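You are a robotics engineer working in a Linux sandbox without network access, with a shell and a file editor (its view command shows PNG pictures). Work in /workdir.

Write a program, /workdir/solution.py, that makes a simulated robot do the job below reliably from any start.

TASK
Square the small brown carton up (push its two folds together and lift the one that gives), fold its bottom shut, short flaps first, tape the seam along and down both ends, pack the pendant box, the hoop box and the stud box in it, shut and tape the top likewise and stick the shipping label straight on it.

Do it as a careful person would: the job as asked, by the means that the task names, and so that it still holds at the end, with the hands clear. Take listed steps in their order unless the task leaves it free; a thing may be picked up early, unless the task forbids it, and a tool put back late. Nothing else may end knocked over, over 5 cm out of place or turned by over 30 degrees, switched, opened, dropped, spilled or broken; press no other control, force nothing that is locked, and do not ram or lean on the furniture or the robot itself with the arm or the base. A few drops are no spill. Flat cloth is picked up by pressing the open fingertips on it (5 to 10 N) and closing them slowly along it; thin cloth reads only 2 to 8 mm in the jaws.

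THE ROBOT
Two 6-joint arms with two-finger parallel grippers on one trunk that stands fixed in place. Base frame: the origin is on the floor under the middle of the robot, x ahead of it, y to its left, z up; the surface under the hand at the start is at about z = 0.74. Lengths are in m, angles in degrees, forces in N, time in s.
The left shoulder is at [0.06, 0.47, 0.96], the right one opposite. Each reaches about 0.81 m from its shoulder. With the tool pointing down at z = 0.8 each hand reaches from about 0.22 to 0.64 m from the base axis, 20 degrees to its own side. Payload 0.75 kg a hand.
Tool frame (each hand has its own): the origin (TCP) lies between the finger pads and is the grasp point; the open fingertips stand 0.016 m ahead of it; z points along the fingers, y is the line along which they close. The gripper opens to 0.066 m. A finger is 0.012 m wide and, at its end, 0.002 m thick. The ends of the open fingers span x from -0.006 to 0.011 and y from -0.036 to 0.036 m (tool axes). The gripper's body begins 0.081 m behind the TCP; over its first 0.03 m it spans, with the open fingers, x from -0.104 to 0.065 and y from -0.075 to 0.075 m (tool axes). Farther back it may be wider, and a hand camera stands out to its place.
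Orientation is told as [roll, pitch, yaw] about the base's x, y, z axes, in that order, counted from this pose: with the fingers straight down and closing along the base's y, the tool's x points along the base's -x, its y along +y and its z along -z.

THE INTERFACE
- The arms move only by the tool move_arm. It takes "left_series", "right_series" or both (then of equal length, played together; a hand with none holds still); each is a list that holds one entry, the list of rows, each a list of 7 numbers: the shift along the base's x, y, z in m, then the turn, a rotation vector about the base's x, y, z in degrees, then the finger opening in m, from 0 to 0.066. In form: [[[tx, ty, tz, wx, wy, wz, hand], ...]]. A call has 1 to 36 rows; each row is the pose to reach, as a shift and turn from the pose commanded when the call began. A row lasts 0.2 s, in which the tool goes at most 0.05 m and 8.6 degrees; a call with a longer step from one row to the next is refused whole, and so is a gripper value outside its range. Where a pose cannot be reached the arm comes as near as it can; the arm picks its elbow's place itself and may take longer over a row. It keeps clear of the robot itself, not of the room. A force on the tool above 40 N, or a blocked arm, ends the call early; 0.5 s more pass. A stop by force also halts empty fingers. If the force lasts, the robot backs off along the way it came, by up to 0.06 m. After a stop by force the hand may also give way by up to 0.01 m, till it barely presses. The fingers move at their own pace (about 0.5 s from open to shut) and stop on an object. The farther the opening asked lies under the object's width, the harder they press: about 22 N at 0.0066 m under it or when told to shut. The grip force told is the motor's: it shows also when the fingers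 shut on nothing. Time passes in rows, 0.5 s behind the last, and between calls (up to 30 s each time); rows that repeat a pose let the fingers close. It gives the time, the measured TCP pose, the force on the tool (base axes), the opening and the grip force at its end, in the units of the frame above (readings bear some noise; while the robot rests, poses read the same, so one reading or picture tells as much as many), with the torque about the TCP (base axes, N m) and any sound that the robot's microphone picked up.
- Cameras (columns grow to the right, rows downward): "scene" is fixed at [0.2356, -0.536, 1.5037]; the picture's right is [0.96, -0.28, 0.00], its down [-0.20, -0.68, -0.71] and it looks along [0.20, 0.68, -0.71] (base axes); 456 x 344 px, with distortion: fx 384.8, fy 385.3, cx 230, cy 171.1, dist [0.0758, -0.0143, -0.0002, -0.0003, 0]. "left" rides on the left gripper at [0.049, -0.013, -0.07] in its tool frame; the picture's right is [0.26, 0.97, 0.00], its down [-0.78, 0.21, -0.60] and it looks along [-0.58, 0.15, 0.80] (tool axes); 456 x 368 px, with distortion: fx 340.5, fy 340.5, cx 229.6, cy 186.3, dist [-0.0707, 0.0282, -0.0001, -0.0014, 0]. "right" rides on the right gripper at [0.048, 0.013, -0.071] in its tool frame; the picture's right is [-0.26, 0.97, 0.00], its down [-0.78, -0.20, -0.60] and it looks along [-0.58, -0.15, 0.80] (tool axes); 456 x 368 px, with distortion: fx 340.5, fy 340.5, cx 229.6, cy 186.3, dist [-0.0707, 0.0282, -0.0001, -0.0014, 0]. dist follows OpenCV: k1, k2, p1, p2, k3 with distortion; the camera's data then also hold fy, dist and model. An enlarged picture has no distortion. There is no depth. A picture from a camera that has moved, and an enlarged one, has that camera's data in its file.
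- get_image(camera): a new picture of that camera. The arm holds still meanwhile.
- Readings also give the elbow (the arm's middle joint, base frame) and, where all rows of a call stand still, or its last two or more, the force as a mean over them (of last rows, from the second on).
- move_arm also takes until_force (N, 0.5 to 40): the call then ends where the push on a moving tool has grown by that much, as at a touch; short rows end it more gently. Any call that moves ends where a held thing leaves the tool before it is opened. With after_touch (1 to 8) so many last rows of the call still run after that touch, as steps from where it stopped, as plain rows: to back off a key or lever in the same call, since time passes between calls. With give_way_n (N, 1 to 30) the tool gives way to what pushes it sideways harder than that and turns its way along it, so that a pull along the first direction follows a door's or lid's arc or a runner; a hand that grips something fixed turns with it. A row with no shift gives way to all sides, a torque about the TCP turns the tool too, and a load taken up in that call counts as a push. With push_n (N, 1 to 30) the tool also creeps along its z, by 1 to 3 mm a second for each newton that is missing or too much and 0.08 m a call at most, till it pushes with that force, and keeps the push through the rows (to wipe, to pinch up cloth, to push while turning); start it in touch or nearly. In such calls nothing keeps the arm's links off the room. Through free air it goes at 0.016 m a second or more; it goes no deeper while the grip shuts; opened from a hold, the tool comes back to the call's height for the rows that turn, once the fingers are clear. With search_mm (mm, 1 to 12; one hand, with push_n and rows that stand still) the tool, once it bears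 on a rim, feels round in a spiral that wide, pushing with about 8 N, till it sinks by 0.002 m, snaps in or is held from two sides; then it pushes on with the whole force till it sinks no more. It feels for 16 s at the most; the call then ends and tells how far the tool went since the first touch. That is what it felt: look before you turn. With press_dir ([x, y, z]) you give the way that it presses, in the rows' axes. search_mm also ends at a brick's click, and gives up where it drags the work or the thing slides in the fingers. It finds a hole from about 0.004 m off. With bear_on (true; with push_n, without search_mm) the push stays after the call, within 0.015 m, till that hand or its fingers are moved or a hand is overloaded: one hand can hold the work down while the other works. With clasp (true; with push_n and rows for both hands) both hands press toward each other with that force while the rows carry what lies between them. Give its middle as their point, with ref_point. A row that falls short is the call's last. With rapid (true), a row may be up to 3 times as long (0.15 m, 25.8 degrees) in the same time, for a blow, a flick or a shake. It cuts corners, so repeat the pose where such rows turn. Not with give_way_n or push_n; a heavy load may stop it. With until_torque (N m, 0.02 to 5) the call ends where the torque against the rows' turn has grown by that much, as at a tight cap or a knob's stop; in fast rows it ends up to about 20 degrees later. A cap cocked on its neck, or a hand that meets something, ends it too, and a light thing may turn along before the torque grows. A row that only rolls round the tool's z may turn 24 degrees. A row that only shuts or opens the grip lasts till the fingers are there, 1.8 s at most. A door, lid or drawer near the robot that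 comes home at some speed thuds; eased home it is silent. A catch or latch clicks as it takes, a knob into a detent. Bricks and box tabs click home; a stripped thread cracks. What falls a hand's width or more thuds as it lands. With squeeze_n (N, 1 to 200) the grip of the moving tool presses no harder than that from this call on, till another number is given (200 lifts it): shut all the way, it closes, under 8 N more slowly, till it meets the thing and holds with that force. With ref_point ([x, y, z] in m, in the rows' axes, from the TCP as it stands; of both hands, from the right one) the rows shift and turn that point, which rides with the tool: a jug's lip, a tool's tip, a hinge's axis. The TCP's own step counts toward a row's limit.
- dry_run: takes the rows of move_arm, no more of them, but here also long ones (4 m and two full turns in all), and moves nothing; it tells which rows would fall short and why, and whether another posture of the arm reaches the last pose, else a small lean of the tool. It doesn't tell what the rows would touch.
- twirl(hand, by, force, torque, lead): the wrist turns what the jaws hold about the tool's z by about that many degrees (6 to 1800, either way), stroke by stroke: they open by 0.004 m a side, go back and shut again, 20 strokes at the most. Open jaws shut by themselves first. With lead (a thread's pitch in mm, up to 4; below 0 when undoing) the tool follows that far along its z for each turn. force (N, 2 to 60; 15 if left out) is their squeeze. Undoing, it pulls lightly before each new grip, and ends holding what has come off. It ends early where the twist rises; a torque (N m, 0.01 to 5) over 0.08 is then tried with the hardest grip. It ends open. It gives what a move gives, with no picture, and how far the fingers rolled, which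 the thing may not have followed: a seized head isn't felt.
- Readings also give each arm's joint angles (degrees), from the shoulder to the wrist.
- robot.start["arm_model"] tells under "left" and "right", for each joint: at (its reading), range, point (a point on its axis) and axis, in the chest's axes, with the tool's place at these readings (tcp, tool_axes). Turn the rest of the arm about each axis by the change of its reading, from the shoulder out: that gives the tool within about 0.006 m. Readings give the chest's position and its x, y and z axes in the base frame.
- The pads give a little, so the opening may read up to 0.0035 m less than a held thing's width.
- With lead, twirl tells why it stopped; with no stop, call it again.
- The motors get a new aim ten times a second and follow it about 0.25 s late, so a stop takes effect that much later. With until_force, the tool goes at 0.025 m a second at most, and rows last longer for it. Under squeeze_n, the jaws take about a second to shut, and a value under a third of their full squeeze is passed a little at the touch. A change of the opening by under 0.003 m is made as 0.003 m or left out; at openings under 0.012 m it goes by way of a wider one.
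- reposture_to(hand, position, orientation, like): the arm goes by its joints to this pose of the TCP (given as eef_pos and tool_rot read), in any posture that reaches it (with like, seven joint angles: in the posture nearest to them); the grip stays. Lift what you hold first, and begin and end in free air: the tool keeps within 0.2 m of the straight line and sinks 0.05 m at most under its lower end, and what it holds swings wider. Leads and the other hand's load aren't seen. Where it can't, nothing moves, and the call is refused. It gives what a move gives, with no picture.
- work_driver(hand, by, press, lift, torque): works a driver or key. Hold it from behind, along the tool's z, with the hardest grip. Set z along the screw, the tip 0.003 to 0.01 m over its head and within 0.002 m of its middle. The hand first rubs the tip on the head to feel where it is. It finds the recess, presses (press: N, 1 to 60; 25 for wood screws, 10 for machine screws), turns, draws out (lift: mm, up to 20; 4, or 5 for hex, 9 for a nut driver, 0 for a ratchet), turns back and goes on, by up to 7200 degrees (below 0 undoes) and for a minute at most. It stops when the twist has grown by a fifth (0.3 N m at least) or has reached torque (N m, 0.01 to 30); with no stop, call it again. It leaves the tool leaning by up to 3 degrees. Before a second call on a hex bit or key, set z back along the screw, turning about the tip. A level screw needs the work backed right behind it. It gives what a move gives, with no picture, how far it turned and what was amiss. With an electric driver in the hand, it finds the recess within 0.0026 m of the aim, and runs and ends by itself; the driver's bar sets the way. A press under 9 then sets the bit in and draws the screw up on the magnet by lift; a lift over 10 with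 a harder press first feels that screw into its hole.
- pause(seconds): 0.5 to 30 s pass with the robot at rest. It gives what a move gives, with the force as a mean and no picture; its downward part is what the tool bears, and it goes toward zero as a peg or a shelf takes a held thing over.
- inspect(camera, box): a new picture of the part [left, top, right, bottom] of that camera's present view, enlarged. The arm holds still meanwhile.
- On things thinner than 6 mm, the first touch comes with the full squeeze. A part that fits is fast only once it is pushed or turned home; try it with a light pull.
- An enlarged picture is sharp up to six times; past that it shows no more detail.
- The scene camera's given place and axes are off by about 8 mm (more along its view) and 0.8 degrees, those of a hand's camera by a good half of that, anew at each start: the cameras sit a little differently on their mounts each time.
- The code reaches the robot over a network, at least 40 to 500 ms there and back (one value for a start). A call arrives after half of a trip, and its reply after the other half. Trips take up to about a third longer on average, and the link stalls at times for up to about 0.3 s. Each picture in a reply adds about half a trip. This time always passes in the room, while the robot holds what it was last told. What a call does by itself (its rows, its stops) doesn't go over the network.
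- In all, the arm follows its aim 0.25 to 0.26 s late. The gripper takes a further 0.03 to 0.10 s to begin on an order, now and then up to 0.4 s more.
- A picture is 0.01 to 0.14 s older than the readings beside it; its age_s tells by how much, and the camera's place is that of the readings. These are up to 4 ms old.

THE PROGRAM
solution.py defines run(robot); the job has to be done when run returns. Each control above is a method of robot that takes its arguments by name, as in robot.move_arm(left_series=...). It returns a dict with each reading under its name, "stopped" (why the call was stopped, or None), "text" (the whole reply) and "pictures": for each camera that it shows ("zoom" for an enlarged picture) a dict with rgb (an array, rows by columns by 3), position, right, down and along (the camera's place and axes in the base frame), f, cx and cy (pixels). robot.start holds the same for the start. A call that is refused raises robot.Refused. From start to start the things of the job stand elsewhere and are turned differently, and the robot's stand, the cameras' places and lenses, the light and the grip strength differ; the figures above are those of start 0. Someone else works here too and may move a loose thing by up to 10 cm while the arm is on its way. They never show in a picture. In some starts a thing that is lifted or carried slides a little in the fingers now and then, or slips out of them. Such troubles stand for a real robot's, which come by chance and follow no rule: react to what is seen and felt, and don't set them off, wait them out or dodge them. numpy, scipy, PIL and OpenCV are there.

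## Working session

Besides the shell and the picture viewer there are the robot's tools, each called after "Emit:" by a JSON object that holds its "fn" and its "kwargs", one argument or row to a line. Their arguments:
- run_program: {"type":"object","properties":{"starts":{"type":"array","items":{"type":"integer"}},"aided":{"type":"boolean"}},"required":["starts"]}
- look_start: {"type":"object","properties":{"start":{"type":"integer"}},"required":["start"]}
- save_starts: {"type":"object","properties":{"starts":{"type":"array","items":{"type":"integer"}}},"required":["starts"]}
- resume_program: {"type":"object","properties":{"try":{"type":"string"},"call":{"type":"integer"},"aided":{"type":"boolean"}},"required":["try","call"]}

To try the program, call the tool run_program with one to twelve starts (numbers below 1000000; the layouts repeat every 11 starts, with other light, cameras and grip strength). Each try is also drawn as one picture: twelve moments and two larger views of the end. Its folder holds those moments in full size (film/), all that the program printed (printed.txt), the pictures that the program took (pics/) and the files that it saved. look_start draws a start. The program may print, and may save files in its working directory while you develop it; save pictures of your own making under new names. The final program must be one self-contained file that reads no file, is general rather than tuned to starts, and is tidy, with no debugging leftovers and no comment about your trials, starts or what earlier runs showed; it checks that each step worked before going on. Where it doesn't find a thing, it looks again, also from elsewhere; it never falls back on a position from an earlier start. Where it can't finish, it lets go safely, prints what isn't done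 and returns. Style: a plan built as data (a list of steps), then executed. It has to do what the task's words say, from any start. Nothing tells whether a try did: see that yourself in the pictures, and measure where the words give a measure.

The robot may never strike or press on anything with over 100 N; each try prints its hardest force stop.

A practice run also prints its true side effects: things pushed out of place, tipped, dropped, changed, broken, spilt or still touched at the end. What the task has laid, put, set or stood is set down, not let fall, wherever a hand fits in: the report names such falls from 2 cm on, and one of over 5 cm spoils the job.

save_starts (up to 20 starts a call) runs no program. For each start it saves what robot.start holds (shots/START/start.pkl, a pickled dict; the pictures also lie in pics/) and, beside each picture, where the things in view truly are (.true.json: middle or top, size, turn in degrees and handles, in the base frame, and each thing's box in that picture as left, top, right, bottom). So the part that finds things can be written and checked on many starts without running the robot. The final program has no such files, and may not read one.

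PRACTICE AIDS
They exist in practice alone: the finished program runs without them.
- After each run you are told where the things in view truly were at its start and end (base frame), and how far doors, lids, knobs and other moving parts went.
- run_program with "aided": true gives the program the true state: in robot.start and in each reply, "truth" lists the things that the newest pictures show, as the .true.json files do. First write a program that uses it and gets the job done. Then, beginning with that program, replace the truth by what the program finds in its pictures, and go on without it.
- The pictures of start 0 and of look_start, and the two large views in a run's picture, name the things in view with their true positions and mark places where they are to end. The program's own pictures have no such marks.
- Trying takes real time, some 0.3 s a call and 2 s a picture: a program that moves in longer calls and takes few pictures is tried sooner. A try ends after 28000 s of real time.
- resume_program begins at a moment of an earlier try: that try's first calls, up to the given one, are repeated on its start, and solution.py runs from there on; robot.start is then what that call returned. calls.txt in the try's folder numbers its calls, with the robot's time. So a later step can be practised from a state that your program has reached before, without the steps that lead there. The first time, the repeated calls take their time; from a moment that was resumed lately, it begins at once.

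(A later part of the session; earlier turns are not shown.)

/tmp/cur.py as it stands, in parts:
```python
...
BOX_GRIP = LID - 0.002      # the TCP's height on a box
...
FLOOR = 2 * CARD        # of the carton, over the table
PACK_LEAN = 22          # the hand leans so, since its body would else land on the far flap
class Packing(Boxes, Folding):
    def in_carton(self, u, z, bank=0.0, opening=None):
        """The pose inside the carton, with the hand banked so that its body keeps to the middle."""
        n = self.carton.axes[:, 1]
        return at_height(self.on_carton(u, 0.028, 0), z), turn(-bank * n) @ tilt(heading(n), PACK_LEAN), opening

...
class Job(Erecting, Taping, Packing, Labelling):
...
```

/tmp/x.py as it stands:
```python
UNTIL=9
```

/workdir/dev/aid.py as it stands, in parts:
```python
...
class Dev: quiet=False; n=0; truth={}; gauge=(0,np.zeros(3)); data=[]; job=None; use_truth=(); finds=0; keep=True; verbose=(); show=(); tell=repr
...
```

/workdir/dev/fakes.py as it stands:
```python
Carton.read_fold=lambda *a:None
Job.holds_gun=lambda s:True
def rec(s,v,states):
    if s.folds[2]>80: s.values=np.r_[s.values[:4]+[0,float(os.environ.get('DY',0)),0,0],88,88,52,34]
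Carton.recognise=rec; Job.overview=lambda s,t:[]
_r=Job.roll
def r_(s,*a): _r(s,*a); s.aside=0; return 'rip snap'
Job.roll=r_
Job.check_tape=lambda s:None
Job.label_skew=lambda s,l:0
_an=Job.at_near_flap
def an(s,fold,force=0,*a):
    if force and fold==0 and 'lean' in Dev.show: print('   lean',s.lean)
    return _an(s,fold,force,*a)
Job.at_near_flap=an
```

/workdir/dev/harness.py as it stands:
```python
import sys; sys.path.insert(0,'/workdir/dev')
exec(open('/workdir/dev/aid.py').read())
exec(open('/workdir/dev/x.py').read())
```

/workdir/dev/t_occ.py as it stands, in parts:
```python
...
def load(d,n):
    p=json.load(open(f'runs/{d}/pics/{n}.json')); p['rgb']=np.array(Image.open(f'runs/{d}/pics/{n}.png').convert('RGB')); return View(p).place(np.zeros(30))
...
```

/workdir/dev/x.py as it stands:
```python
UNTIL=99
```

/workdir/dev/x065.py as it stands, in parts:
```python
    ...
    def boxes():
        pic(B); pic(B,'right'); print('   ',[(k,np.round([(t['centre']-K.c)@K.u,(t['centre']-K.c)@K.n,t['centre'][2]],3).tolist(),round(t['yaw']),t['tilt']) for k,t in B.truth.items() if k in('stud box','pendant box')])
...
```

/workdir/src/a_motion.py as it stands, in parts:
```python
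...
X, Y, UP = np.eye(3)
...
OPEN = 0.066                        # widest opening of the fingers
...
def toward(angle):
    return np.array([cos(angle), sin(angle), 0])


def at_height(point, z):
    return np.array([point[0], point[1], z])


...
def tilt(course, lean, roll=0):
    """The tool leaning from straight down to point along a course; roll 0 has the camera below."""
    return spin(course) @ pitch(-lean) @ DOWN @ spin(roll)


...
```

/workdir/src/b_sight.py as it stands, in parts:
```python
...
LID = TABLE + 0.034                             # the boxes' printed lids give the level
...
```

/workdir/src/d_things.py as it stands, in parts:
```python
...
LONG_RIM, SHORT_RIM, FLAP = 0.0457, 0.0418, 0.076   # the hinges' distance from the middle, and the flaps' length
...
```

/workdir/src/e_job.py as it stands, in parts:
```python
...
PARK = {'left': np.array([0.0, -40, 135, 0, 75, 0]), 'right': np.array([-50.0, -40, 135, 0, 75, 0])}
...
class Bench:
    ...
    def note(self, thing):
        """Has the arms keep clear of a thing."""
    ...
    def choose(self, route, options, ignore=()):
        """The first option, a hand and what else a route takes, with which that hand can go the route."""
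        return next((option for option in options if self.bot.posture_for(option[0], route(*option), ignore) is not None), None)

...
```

View /workdir/pics/m.png

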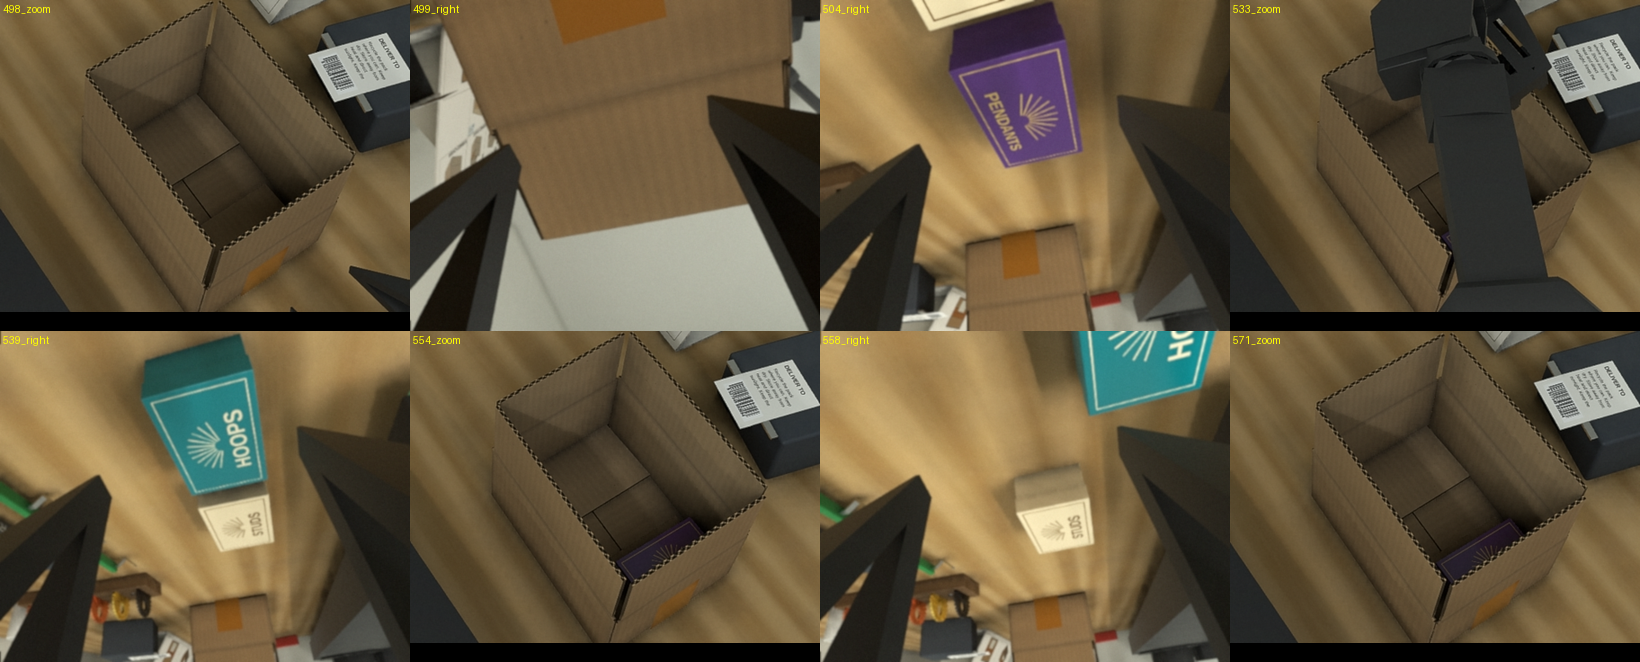

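```bash
cd /workdir; cat dev/fake.py | head -120
```

```text
"""runs the plan against an ideal robot and a world that does as expected, to catch slips and reach errors: fake.py starts... [-u until]"""
import sys,pickle,os,json,glob,copy
FAKE=True
exec(open('/workdir/dev/aid.py').read())
os.makedirs('/tmp/fk',exist_ok=True); os.chdir('/tmp/fk')
EDGES=[.245,.2,.29,.23,.2,.18,.265,.2,.2,.225,.165]
GUNS={0:(.48,.52),1:(.40,.50),2:(.46,.48),3:(.52,.53),4:(.40,.60),5:(.35,.49),6:(.44,.5),7:(.42,.5),8:(.41,.58),9:(.42,.57),10:(.35,.5)}
class Fake:
    class Refused(Exception): pass
    def __init__(s,k):
        s.start=pickle.load(open(f'/workdir/shots/{k}/start.pkl','rb')); s.B=Bot(s); s.S=dict(s.start); s.rows=0; s.calls=0; s.pics=0; s.T={}; s.k=k; s.low={}
        for f in sorted(glob.glob(f'/workdir/shots/{k}/pics/*.true.json')+glob.glob(f'/workdir/dev/truth{k}.json')):
            for t in json.load(open(f))['things']: s.T[t['name'].replace('small brown ','')]=t
        s.q={h.side:h.q_read for h in s.B.hands}; s.w={'left':.066,'right':.066}
        s.cmd={h.side:h.fk(s.q[h.side]) for h in s.B.hands}; s.start=s.reply()
    def reply(s,**k):
        r=dict(s.S,stopped=None,text='',**k)
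        for h in s.B.hands:
            p,A=h.fk(s.q[h.side]); r[h.side+'_eef_pos']=list(p); r[h.side+'_tool_rot']=list(Rotation.from_matrix(A@DOWN).as_euler('xyz',True))
            r[h.side+'_joint angles']=list(np.insert(s.q[h.side],2,0)); r[h.side+'_gripper_width']=s.w[h.side]
        return r
    def check(s):
        J=Dev.job; f=[x for x in traceback.extract_stack() if '/src/' in x.filename and '/a_' not in x.filename]; where=f'{f[-1].name}:{f[-1].lineno}' if f else ''
        O=[h.balls(s.q[h.side]) for h in J.hands]
        for h,(o,r) in zip(J.hands,O):
            for n,b in J.bot.blocks.items():
                if n in('things','back','carton'): continue
                d=(b.distance(o[0])-r)[4:].min()
                if d<0.004: k=(where,h.side[0],n); s.low[k]=min(s.low.get(k,1),d)
        D=norm(O[0][0][0][:,None]-O[1][0][0])-O[0][1][:,None]-O[1][1]; D[-6:]-=.025; D[:,-6:]-=.025; d=D.min()
        if d<0.005: k=(where,'arms %d-%d'%np.unravel_index(D.argmin(),D.shape)); s.low[k]=min(s.low.get(k,1),d)
    def move_arm(s,**a):
        s.calls+=1; H=[h for h in s.B.hands if h.side+'_series' in a]; n=len(a[H[0].side+'_series'][0]); assert n<=36; c0=dict(s.cmd)
        for i in range(n):
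            for h in H:
                r=a[h.side+'_series'][0][i]; p0,A0=c0[h.side]; pose=p0+r[:3],turn(r[3:6])@A0; qs=h.postures(*pose)
                if qs:
                    q=min(qs,key=lambda q:abs(q-s.q[h.side]).max())
                    if abs(q-s.q[h.side]).max()>30: print('   ! jump',h.side,s.q[h.side].round(),q.round())
                    s.q[h.side]=q
                else: print('   ! no ik',h.side,pose[0])
                s.cmd[h.side]=pose; s.w[h.side]=max(r[6],0.022*(len(h.load)>0))
            s.check()
        s.rows+=n; return s.reply()
    def reposture_to(s,hand,position,orientation,like):
        s.calls+=1; h=s.B.hands[hand=='right']
        for q in np.linspace(s.q[hand],np.delete(like,2),5)[1:]: s.q[hand]=q; s.check()
        s.cmd[hand]=h.fk(s.q[hand]); return s.reply()
    def pause(s,seconds): return s.reply()
    def get_image(s,camera): s.pics+=1; return {'text':'','pictures':{camera:s.S['pictures'][camera]}}
    def inspect(s,camera,box): r=s.get_image(camera); r['pictures']={'zoom':r['pictures'][camera]}; return r
def update(th,views,near=True,far=True):
    th.quality=1; T=F.T
    if near: return True
    if isinstance(th,Box): th.values=np.r_[T[th.name]['centre'][:2],T[th.name]['yaw']]
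    if isinstance(th,Label): t=T['shipping label']; th.values=np.r_[t['centre'][:2],t['yaw']+90]
    if isinstance(th,Gun): t=T.get('red tape gun') or dict(centre=(*GUNS[F.k],0),yaw=10); th.values=np.r_[(t['centre']+spin(t['yaw'])@[.0335,.01,0])[:2],t['yaw']]
    if isinstance(th,Blank): t=T['carton inside']; th.values=np.r_[(t['top']+0.04*toward(t['yaw']+90))[:2],t['yaw'],2]
    return True
Thing.update=update; Eyes.calibrate=lambda s,v:None; likeness=lambda *a:0; table_edge=lambda w:EDGES[F.k]; bare_up_to=lambda w,n,*a:{0.5:0.59 if F.k==10 else .62,0.4:max(.44,EDGES[F.k]+.24)}[n]
_ro=Job.roller; Job.roller=lambda s:np.r_[_ro(s)[:2],RADIUS]
Bot.touch=lambda s,h,d,x:s.shift(h,0.012*d) or True; Job.feel=lambda s,h,d,z:s.bot.shift(h,0.03*d); Job.holds_box=lambda s,h:True
exec(open('/workdir/dev/fakes.py').read())
def mark(job,k):
    if F.low: print('  ',STEPS[k][1],{' '.join(a):round(1000*v) for a,v in F.low.items()})
    F.low={}
exec(open('/workdir/dev/x.py').read())
for k in sys.argv[1:]:
    t=time.time(); print('--',k,end=' '); F=Fake(int(k)); run(F); print('   calls',F.calls,'rows',F.rows,'pics',F.pics,'%.0fs'%(time.time()-t))
```

```bash
cd /workdir && cat src/d_things.py
```

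```text
# ---------------------------------------------------------------- the things of the job

HALF_LONG, HALF_WIDE, CARD = 0.1, 0.075, 0.004      # the carton's inside, and its card
LONG_RIM, SHORT_RIM, FLAP = 0.0457, 0.0418, 0.076   # the hinges' distance from the middle, and the flaps' length
BOX = np.array([0.09, 0.055, 0.034])
LABEL, LABEL_LEVEL = np.array([0.09, 0.06]), TABLE + 0.075
BOX_HUES = {'pendant box': (-0.17, 0.3, -0.4), 'hoop box': (-0.1, -0.49, 0), 'stud box': (0.52, 0.13, 0.21)}
WHITE, RED = (0.6, 0.06, 0.06), (-0.3, 0.49, 0.07)
CELL = 0.005
GRID = np.stack(np.meshgrid(np.arange(0.14, 0.8, CELL), np.arange(-0.75, 0.75, CELL), [0], indexing='ij'), -1)[:, :, 0]

# The tape gun's axes start at its hub: x from the handle to the nose, z up as it lies on the table.
ROLLER, HANDLE, GUN_LEVEL = np.array([0.1075, -0.06, 0]), np.array([-0.0835, -0.027, 0]), TABLE + 0.029
GUN = [slab((-0.187, -0.0585), (-0.038, -0.016), (-0.015, 0.015)), drum(np.zeros(2), 0.054, (-0.024, 0.024)),
       drum(np.zeros(2), 0.038, (0.024, 0.026)), drum(ROLLER[:2], 0.0125, (-0.024, 0.026))]


def carton_solids(corner, folds, legs):
    """The walls, with those flaps that are not folded yet, and the upper flaps. x runs along the carton and z through it.
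    Walls and folds go left, right, near, far."""
    long, wide = HALF_LONG * X, HALF_WIDE * toward(corner)
    walls, flaps = [], []
    for k, (middle, along) in enumerate(((-long, wide), (long, wide), (-wide, long), (wide, long))):
        out = np.cross(unit(along), UP)
        out *= np.sign(out @ middle)
        half, middle, across, rim = norm(along), middle + CARD / 2 * out, (-CARD / 2, CARD / 2), (SHORT_RIM, LONG_RIM)[k // 2]
        height = -rim - FLAP * legs, rim + FLAP * (folds is None)
        walls += placed([slab((-half, half), across, height)], middle, np.c_[unit(along), out, UP])
        if folds is not None:
            flaps += placed([slab((0.002 - half, half - 0.002), across, (0, FLAP))], middle + rim * UP,
                            np.c_[unit(along), arc(folds[k], out, 1), arc(90 + folds[k], out, 1)])
    return walls + flaps


def likeness(views, points, hue, masked=False):
    """How much the pictures show a hue at each of the points, from 0 to 1."""
    total, seen, leeway = 0, 0, (0.45 if hue[0] > 0 else 0.9, 0.2, 0.2)
    for view in views:
        pixels = view.project(points)
        valid = view.shows(pixels) & ~(masked & view.at(view.arms, pixels))
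        total, seen = total + valid * np.exp(-norm((view.at(view.hues, pixels) - hue) / leeway) ** 2), seen + valid
    return total / (seen + 0.3)


def peaks(image, count):
    """The places on the table at which a map stands out from what lies round them."""
    image = cv2.blur(image, (11, 11)) - 1.5 * cv2.blur(image, (35, 35))
    for _ in range(count):
        place = GRID[np.unravel_index(image.argmax(), image.shape)]
        image[norm(GRID - place) < 0.05] = -1
        yield place


class Thing:
    """Something to be found in pictures. Its values begin with x, y and yaw."""
    level, hue, patch = TABLE, None, None   # the height, hue and half size of a plain part round its origin
    radius, stray, masked, enough, sure = 0.09, 0.024, True, 0.4, 0.6
    spread, turns = [0.01, 0.01, 5], np.arange(0, 180, 6.0)

    def __init__(self, name):
        self.name, self.values = name, np.zeros(len(self.spread))

    @property
    def centre(self):
        return at_height(self.values, self.level)

    @property
    def axes(self):
        return spin(self.values[2])

    def facing(self, views, point):
        """The views that show a point best."""
        views = [view for view in views if view.shows(view.project(point), 15)]
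        return sorted(views, key=lambda view: norm(view.project(point) - np.divide(view.size, 2)))[:6]

    def score(self, views, values):
        score = agreement(views, self.shape(values), self.masked)
        if self.hue is not None:
            spots = np.array(list(itertools.product(*np.outer(self.patch, np.linspace(-1, 1, 7)), [0])))
            points = at_height(values, self.level) + spots @ spin(values[2]).T
            score *= min(1, 3.5 * likeness(views, points, self.hue, self.masked).mean())
        return score

    def best(self, views, values, reach, turns, step, count=2):
        views = self.facing(views, at_height(values, self.level))
        fits = [fit(views, self.shape, guess, self.spread, self.masked)
                for guess in sweep(views, self.shape, values, reach, turns, step, self.masked, count if views else 0)]
        return max([(self.score(views, found), found) for found in fits], key=lambda pair: pair[0], default=(0, values))

    def anywhere(self, views, within=2.0):
        alike = likeness(views, GRID + self.level * UP, self.hue) * (norm(GRID - at_height(self.values, 0)) < within)
        return [self.best(views, place, 0.024, self.turns, 0.004) for place in peaks(alike, 4)]

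    def around(self, views):
        return self.anywhere(views, 0.17)

    def update(self, views, near=True, far=True):
        """Seeks it where it was and, if it is not plain there, round that place; or else anywhere. Tells whether it was found."""
        if near:
            results = [self.best(views, self.values, self.stray, np.arange(-9, 10, 3.0), self.stray / 8)]
            if views and far and results[0][0] < self.sure:
                results += [(score - 0.08, values) for score, values in self.around(views)]
        else:
            results = self.anywhere(views)
        self.quality, values = max(results, key=lambda pair: pair[0], default=(0, None))
        if self.quality >= self.enough:
            self.values = values
        return self.quality >= self.enough


class Box(Thing):
    level, patch, enough, sure = LID, (0.038, 0.021), 0.48, 0.66

    def __init__(self, name):
        super().__init__(name)
        self.hue = BOX_HUES[name]

    def shape(self, values):
        return placed([slab(*np.outer(BOX, [-0.5, 0.5]))], at_height(values, LID - BOX[2] / 2), spin(values[2]))


class Label(Thing):
    """The label on its feeder; its yaw points from the free end inward."""
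    level, hue, patch, radius, masked, turns = LABEL_LEVEL, WHITE, (0.04, 0.026), 0.11, False, np.arange(-60, 61, 5.0)

    @property
    def tip(self):
        return self.centre - LABEL[0] / 2 * self.axes[:, 0]

    def shape(self, values):
        solids = [slab(*np.outer(LABEL, [-0.5, 0.5]), (-0.0005, 0)),
                  slab((-0.013, 0.095), (-0.0585, 0.0585), (TABLE - LABEL_LEVEL, -0.001))]
        return placed(solids, at_height(values, LABEL_LEVEL), spin(values[2]))

    def update(self, views, near=True, far=True):
        views = [view.unprinted() for view in views]
        found = super().update(views, near, far)
        if found:
            self.values = fit(self.facing(views, self.centre), lambda values: self.shape(values)[:1], self.values, self.spread, self.masked)
        return found


class LaidLabel(Label):
    """As much of the label as lies flat on the carton, from its far end on."""
    level, masked, enough = TABLE + 2 * LONG_RIM + CARD, True, 0.5

    def __init__(self, values, length):
        self.name, self.values, self.length = 'label', values, length

    def shape(self, values):
        solid = slab(LABEL[0] / 2 - np.array([self.length, 0]), LABEL[1] * np.array([-0.5, 0.5]), (-0.0005, 0))
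        return placed([solid], at_height(values, self.level), spin(values[2]))


class Gun(Thing):
    level, hue, patch, radius, turns = GUN_LEVEL + 0.026, RED, (0.024, 0.024), 0.17, np.arange(-180, 180, 5.0)

    def shape(self, values):
        return placed(GUN, at_height(values, GUN_LEVEL), spin(values[2]))


class Blank(Thing):
    """The carton on its side: x, y and yaw of the wall on the table, and the angle at which the next one rises."""
    radius, enough, sure, spread = 0.23, 0.42, 0.6, [0.01, 0.01, 5, 3]

    @property
    def hinge(self):
        """The middle of the right edge of the wall on the table."""
        return self.centre + HALF_LONG * self.axes[:, 0] + CARD / 2 * UP

    def shape(self, values):
        axes = np.c_[toward(values[2]), UP, toward(values[2] - 90)]
        middle = at_height(values, TABLE + CARD) + axes @ (HALF_WIDE * toward(values[3]))
        return placed(carton_solids(values[3], None, True), middle, axes)

    def around(self, views):
        if self.values[3] < 10:
            return [self.best(views, self.values, 0.12, np.arange(-60, 61, 3.0), 0.006, 3)]
        return [self.best(views, np.r_[self.values[:3], rise], 0.12, np.arange(-12, 13, 4.0), 0.006, 1) for rise in range(4, 95, 8)]

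    def anywhere(self, views):
        if self.values[3] > 10:
            return [self.best(views, np.r_[self.values[:3], rise], 0.2, np.arange(-36, 37, 6.0), 0.008, 1) for rise in range(4, 95, 8)]

        def outline(values):
            return placed([slab((-0.177, 0.177), (-0.12, 0.12), (0, 2 * CARD))], at_height(values, TABLE), spin(values[2]))

        patch, results = np.array([0.42, 0.15, TABLE]), []
        for x, y, yaw in sweep(self.facing(views, patch), outline, patch * [1, 1, 0], 0.24, np.arange(0, 180, 3.0), 0.008):
            for way in (yaw, yaw - 180):
                guess = np.r_[[x, y] - HALF_WIDE * toward(way)[:2], way, 2]
                results.append(self.best(views, guess, 0.009, np.arange(-3, 4, 1.5), 0.003, 1))
        return results


class Carton(Thing):
    """The carton on end: x, y and yaw, the angle of its corners, and how far the four upper flaps are folded."""
    radius, stray, enough, sure, spread = 0.17, 0.048, 0.28, 0.45, [0.01, 0.01, 5, 4, 6, 6, 6, 6]
    legs = True     # the lower flaps are still open, and it stands on them
    taped = 0       # the length of the upper seam that is taped, from its right end on

    @property
    def middle(self):
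        return at_height(self.values, TABLE + LONG_RIM + (FLAP if self.legs else CARD / 2))

    @property
    def level(self):
        return self.middle[2] + SHORT_RIM

    @property
    def folds(self):
        return self.values[4:]

    def shape(self, values):
        folds, tape = values[4:], []
        if self.taped:
            folds = np.where(folds > 75, 90, folds)
            tape = [slab(HALF_LONG + CARD - np.array([self.taped, 0]), (-0.024, 0.024), LONG_RIM + np.array([0.002, 0.0025]))]
        return placed(carton_solids(values[3], folds, self.legs) + tape, at_height(values, self.middle[2]), spin(values[2]))

    def around(self, views):
        return [self.best(views, self.values, 0.12, np.arange(-36, 37, 4.0), 0.006, 3)]

    def anywhere(self, views):
        return [self.best(views, self.values, 0.2, np.arange(-90, 90, 5.0), 0.008, 4)]

    def recognise(self, views, states):
        """Finds which of several states the flaps are in, and how far the long ones are folded."""
        fits = [self.best(views, np.r_[self.values[:4], folds], self.stray, np.arange(-9, 10, 3.0), self.stray / 8) for folds in states]
        self.values = max(fits, key=lambda pair: pair[0])[1]
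        if 15 < self.folds[2] < 75:
            self.taped = 0
            for k in (2, 3):
                self.read_fold(views, k, 0, 70)

    def read_fold(self, views, k, low, high, trust=0):
        """Finds how far a flap is folded, between two bounds. With trust, only plain edges overrule what is expected."""
        def shown(angle):
            self.values[4 + k] = angle
            solids = self.shape(self.values)
            return sum((trace(view, solids, 0.0025, True, [4 + k])[4] - 0.3).sum() for view in views) + trust * (abs(angle - expected) < 8)

        self.values, expected = self.values.copy(), self.folds[k]
        self.values[4 + k] = max(np.arange(low, high + 1, 2.5), key=shown)


def table_edge(wood):
    """How far ahead of the robot the table begins, given a map of where wood shows."""
    profile = np.percentile(wood[:45, 40:200], 70, axis=1)
    return GRID[np.flatnonzero(profile < 0.5 * np.median(profile[-8:])).max(initial=0), 0, 0]


def bare_up_to(wood, near, right, left):
    """How far ahead a strip of the table is bare."""
    x, y = GRID[:, 0, 0], GRID[0, :, 1]
    taken = (cv2.medianBlur(wood.astype(np.float32), 5)[:, (y > right) & (y < left)] < 0.25).sum(1) > 3
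    return x[taken & (x > near)].min(initial=x[-1])
```

```bash
cd /workdir && cat dev/aid.py | head -60; cat dev/fakes.py; cat dev/build.sh
```

```text
"""practice aids: truth, marks, logs"""
import pickle, sys, glob, os, time, traceback
import numpy as np
np.set_printoptions(precision=3,suppress=True,linewidth=190)
for f in sorted(glob.glob('/workdir/src/[a-y]_*.py')): exec(compile(open(f).read(),f,'exec'))
from scipy.optimize import least_squares
class Dev: quiet=False; n=0; truth={}; gauge=(0,np.zeros(3)); data=[]; job=None; use_truth=(); finds=0; keep=True; verbose=(); show=(); tell=repr
def to_kin(t):
    t=dict(t); M=spin(Dev.gauge[0])
    for k in ('centre','top','pivot','handles'):
        if k in t: t[k]=np.array(t[k])@M.T+Dev.gauge[1]
    if 'axis' in t: t['axis']=M@t['axis']
    if 'yaw' in t: t['yaw']+=Dev.gauge[0]
    return t
def T_(name): return to_kin(Dev.truth[name])
_call=Bot.call
def call(s,name,**a):
    try: r=_call(s,name,**a)
    except Failed as e: print('   refused',Dev.n,name,str(e)[-60:],np.round(a.get('position',0),3),np.round(a.get('like',0))); raise
    Dev.n+=1
    for t in r.get('truth') or []: Dev.truth[t['name'].replace('small brown ','')]=dict(t,n=Dev.n)
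    for l in r['text'].split('\n'):
        if l and 'left_eef_pos' in r and not l.startswith(('left_','right_','time_s','chest','left joints allow','right joints allow','stopped: None','stops so far','taken')): print('   #',Dev.n,l[:130])
    return r
Bot.call=call
Hand.__repr__=lambda s:f"{s.side[0]} {s.pos} lag {np.round(s.lag*1000).astype(int)} F {np.round(s.force).astype(int)} w {s.width:.4f}"
def carton_from(truth):
    E={k[7:]:v for k,v in truth.items() if k.startswith('carton ') and 'pivot' in v}
    phi=[(180-v['now'] if k=='back wall' else v['now']) for k,v in E.items() if 'wall' in k]
    phi=phi[0] if phi else 90.
    c,s=cos(phi),sin(phi); a=np.array([0.1,0,0]); b=0.075*np.array([c,0,s]); v=np.array([0,1.,0]); n=np.array([s,0,-c])
    M={'right wall':(a-b,-v),'back wall':(a+b,-v),'left wall':(b-a,-v)}
    for nm,sg in (('bottom',-1),('top',1)):
        M[f'front {nm} flap']=(-b+sg*0.0457*v-[0,0,0.0015],sg*a/0.1); M[f'back {nm} flap']=(b+sg*0.0457*v+[0,0,0.002],-sg*a/0.1)
        M[f'left {nm} flap']=(-a+sg*0.0418*v-0.002*n,-sg*b/0.075); M[f'right {nm} flap']=(a+sg*0.0418*v+0.002*n,sg*b/0.075)
    P=np.array([M[k][0] for k in E]); Q=np.array([E[k]['pivot'] for k in E])
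    R=Rotation.align_vectors(np.vstack([Q-Q.mean(0),[0.03*np.array(E[k]['axis']) for k in E]]),np.vstack([P-P.mean(0),[0.03*M[k][1] for k in E]]))[0].as_matrix()
    return Q.mean(0)-R@P.mean(0),R,phi,{k:v['now'] for k,v in E.items() if 'flap' in k}
def true_carton():
    n=max(v['n'] for k,v in Dev.truth.items() if k.startswith('carton') and 'pivot' in v)
    return carton_from({k:to_kin(v) for k,v in Dev.truth.items() if v['n']>=n-2})
def true_values(th):
    if isinstance(th,Box): t=T_(th.name); return np.r_[t['centre'][:2],th.values[2]+wrap(t['yaw']-th.values[2],180)]
    if isinstance(th,Label): t=T_('shipping label'); return np.r_[t['centre'][:2],th.values[2]+wrap(t['yaw']+90-th.values[2],180)]
    if isinstance(th,Gun): t=T_('red tape gun'); return np.r_[(t['centre']+spin(t['yaw'])@[.0335,.01,0])[:2],t['yaw']]
    o,R,phi,fl=true_carton()
    if isinstance(th,Blank): return np.r_[(o-R@(0.075*np.array([cos(phi),0,sin(phi)])))[:2],heading(R[:,0]),phi]
    end='top' if R[2,1]>0 else 'bottom'; su=np.sign(R[:,0]@th.axes[:,0]); sn=np.sign(R[:,2]@np.cross(UP,su*R[:,0]))
    names=['left','right'][::int(su)]+['front','back'][::int(sn)]
    return np.r_[o[:2],heading(su*R[:,0]),phi if su*sn>0 else 180-phi,[fl.get(f'{k} {end} flap',np.nan) for k in names]]
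def C(tag='',look=True):
    """prints the true state of the carton"""
    if 'FAKE' in globals(): return
    if look and not Dev.quiet: Dev.job.bot.call('get_image',camera='scene')
    try: o,R,phi,fl=true_carton()
    except Exception: return print('  ',tag,'no truth')
    tip=np.degrees(np.arccos(abs(R[2]).max())); print(f" {tag} c",o,f'yaw {heading(R[:,0]):.0f}'+f' tip {tip:.0f}'*int(tip>1.5)+f' phi {phi:.0f}',' '.join(f"{k[0]}{k.split()[1][0].replace('b','B')}:{v:.0f}" for k,v in sorted(fl.items()) if abs(v)>2.5))
def Z(point,radius):
    if 'FAKE' not in globals(): Dev.job.eyes.zoom(np.array(point),radius)
def flat(v): return {k:(x.side if k=='hand' and x else x) for k,x in v.__dict__.items() if k not in('tones','slopes','hues')}
Carton.read_fold=lambda *a:None
Job.holds_gun=lambda s:True
def rec(s,v,states):
    if s.folds[2]>80: s.values=np.r_[s.values[:4]+[0,float(os.environ.get('DY',0)),0,0],88,88,52,34]
Carton.recognise=rec; Job.overview=lambda s,t:[]
_r=Job.roll
def r_(s,*a): _r(s,*a); s.aside=0; return 'rip snap'
Job.roll=r_
Job.check_tape=lambda s:None
Job.label_skew=lambda s,l:0
_an=Job.at_near_flap
def an(s,fold,force=0,*a):
    if force and fold==0 and 'lean' in Dev.show: print('   lean',s.lean)
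    return _an(s,fold,force,*a)
Job.at_near_flap=an
#!/bin/bash
# build.sh: the real solution.py; build.sh dev: the harness
cd /workdir
if [ "$1" = dev ]; then cp dev/harness.py solution.py; else cat src/0_head.txt src/[a-y]_*.py > solution.py; cp solution.py dev/built_$(date +%H%M).py; wc -l solution.py; fi
```

```bash
cd /workdir && cat > dev/t_reach.py <<'EOF'
import sys,pickle
FAKE=True
exec(open('/workdir/dev/aid.py').read())
class R:
    class Refused(Exception): pass
    start=pickle.load(open('/workdir/shots/0/start.pkl','rb'))
J=Job(R); Dev.job=J
J.carton.legs=False; J.carton.values=np.r_[0.37,-0.02,-90,90,0,0,0,0]; J.note(J.carton)
J.right.q=PARK['right']; J.left.q=PARK['left']
box=J.boxes['hoop box']; high=J.carton.level+FLAP+0.062; right=J.right
def route(hand,way,side=-1):
    axes, grip = tilt(box.values[2] + way, PACK_LEAN), at_height(box.centre, LID) + 0.008 * toward(box.values[2] + way)
    beside, facing, _ = J.in_carton(0.2, LID + 0.02)
    return [(grip + 0.095 * UP + 0.07 * axes[:, 0], axes, OPEN), (grip, axes), (at_height(grip, LID + 0.06), axes),
            (at_height(beside, LID + 0.06), facing), (at_height(beside, high),), J.in_carton(0.026 * side, high, 6 * side),
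            J.in_carton(0.026 * side, LID + FLOOR, 6 * side)]
goal=np.array([.29,-.5]); via=goal
def mroute(hand, way, lean, roll, end):
    axes = tilt(box.values[2] + way, lean, roll)
    grip, low = at_height(box.centre, BOX_GRIP), BOX_GRIP + 0.019
    return [(grip + 0.08 * UP + 0.04 * axes[:, 0], axes, OPEN), (grip, axes), (at_height(grip, low), axes),
            (at_height(via, low), tilt(end, lean, roll)), (at_height(goal, low),), (at_height(goal, BOX_GRIP),)]
opts=[(right, way, lean, roll, end) for lean in (0, 15, 28) for roll in (0, 180) for way in (0, 180) for end in (90, -90)]
for yaw in map(float,sys.argv[1:]):
    print('yaw',yaw,'   x .19 ...43 step .02')
    for y in np.arange(-0.26,-0.73,-0.03):
        row=''
        for x in np.arange(0.19,0.44,0.02):
            box.values=np.r_[x,y,yaw]
            o=J.choose(route,[(right,0),(right,180)],['carton'])
            row+=' '+('P' if o and o[1]==0 else 'p' if o else 'm' if J.choose(mroute,opts,['carton']) else '.')
        print(f'{y:.2f}',row)
EOF
time python3 dev/t_reach.py 90 70 110
```

```text
Traceback (most recent call last):
  File "/workdir/dev/t_reach.py", line 7, in <module>
    J=Job(R); Dev.job=J
  File "/workdir/src/e_job.py", line 20, in __init__
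    self.eyes = Eyes(self.bot)
                ~~~~^^^^^^^^^^
  File "/workdir/src/b_sight.py", line 186, in __init__
    self.whole = self.look()
                 ~~~~~~~~~^^
  File "/workdir/src/b_sight.py", line 190, in look
    return View(self.bot.call('get_image', camera=camera)['pictures'][camera], hand).place(self.errors)
                ~~~~~~~~~~~~~^^^^^^^^^^^^^^^^^^^^^^^^^^^^
  File "<string>", line 18, in call
  File "/workdir/src/a_motion.py", line 271, in call
    reply = getattr(self.robot, name)(**arguments)
            ~~~~~~~^^^^^^^^^^^^^^^^^^
AttributeError: type object 'R' has no attribute 'get_image'

real	0m0.515s
user	0m0.584s
sys	0m0.073s
```

```bash
cd /workdir && sed -i "s|^J=Job(R)|R.get_image=staticmethod(lambda camera:{'text':'','pictures':{camera:R.start['pictures'][camera]}})\nJ=Job(R)|" dev/t_reach.py && time python3 dev/t_reach.py 90 70 110
```

```text
yaw 90.0    x .19 ...43 step .02
-0.26  . . . P P P P P P P P P P
-0.29  . . . P P P P P P P P P P
-0.32  . . . P P P P P P P P P P
-0.35  . . . P P P P P P P P P P
-0.38  . . . P P P P P P P P P P
-0.41  . . . P P P P P P P P P P
-0.44  . . . P P P P P P P P P P
-0.47  . . . P P P P P P P P P P
-0.50  . . . P P P P P P P P P P
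-0.53  . . . P P P P P P P P P P
-0.56  . . . P P P P P P P P P P
-0.59  . . . P P P P P P P P P P
-0.62  . . . P P P P P P P P P P
-0.65  . . . P P P P P P P P P P
-0.68  . . P P P P P P P P P P P
-0.71  . . P P P P P P P P P P P
yaw 70.0    x .19 ...43 step .02
-0.26  . . . p P P P P P P P P P
-0.29  . . . p P P P P P P P P P
-0.32  . . . p P P P P P P P P P
-0.35  . . . p P P P P P P P P P
-0.38  . . . p P P P P P P P P P
-0.41  . . . p P P P P P P P P P
-0.44  . . . p P P P P P P P P P
-0.47  . . . p P P P P P P P P P
-0.50  . . . p P P P P P P P P P
-0.53  . . . p P P P P P P P P P
-0.56  . . . p P P P P P P P P P
-0.59  . . . p P P P P P P P P P
-0.62  . . . p P P P P P P P P P
-0.65  . . . p P P P P P P P P P
-0.68  . . P P P P P P P P P P P
-0.71  . . P P P P P P P P P P P
yaw 110.0    x .19 ...43 step .02
-0.26  . . . P P P P P P P P P P
-0.29  . . . P P P P P P P P P P
-0.32  . . . P P P P P P P P P P
-0.35  . . . P P P P P P P P P P
-0.38  . . . P P P P P P P P P P
-0.41  . . . P P P P P P P P P P
-0.44  . . . P P P P P P P P P P
-0.47  . . . P P P P P P P P P P
-0.50  . . . P P P P P P P P P P
-0.53  . . . P P P P P P P P P P
-0.56  . . . P P P P P P P P P P
-0.59  . . . P P P P P P P P P P
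-0.62  . . . P P P P P P P P P P
-0.65  . . m P P P P P P P P P P
-0.68  . . m P P P P P P P P P P
-0.71  m m m p P P P P P P P P P
real	0m9.741s
user	0m9.891s
sys	0m0.048s
```

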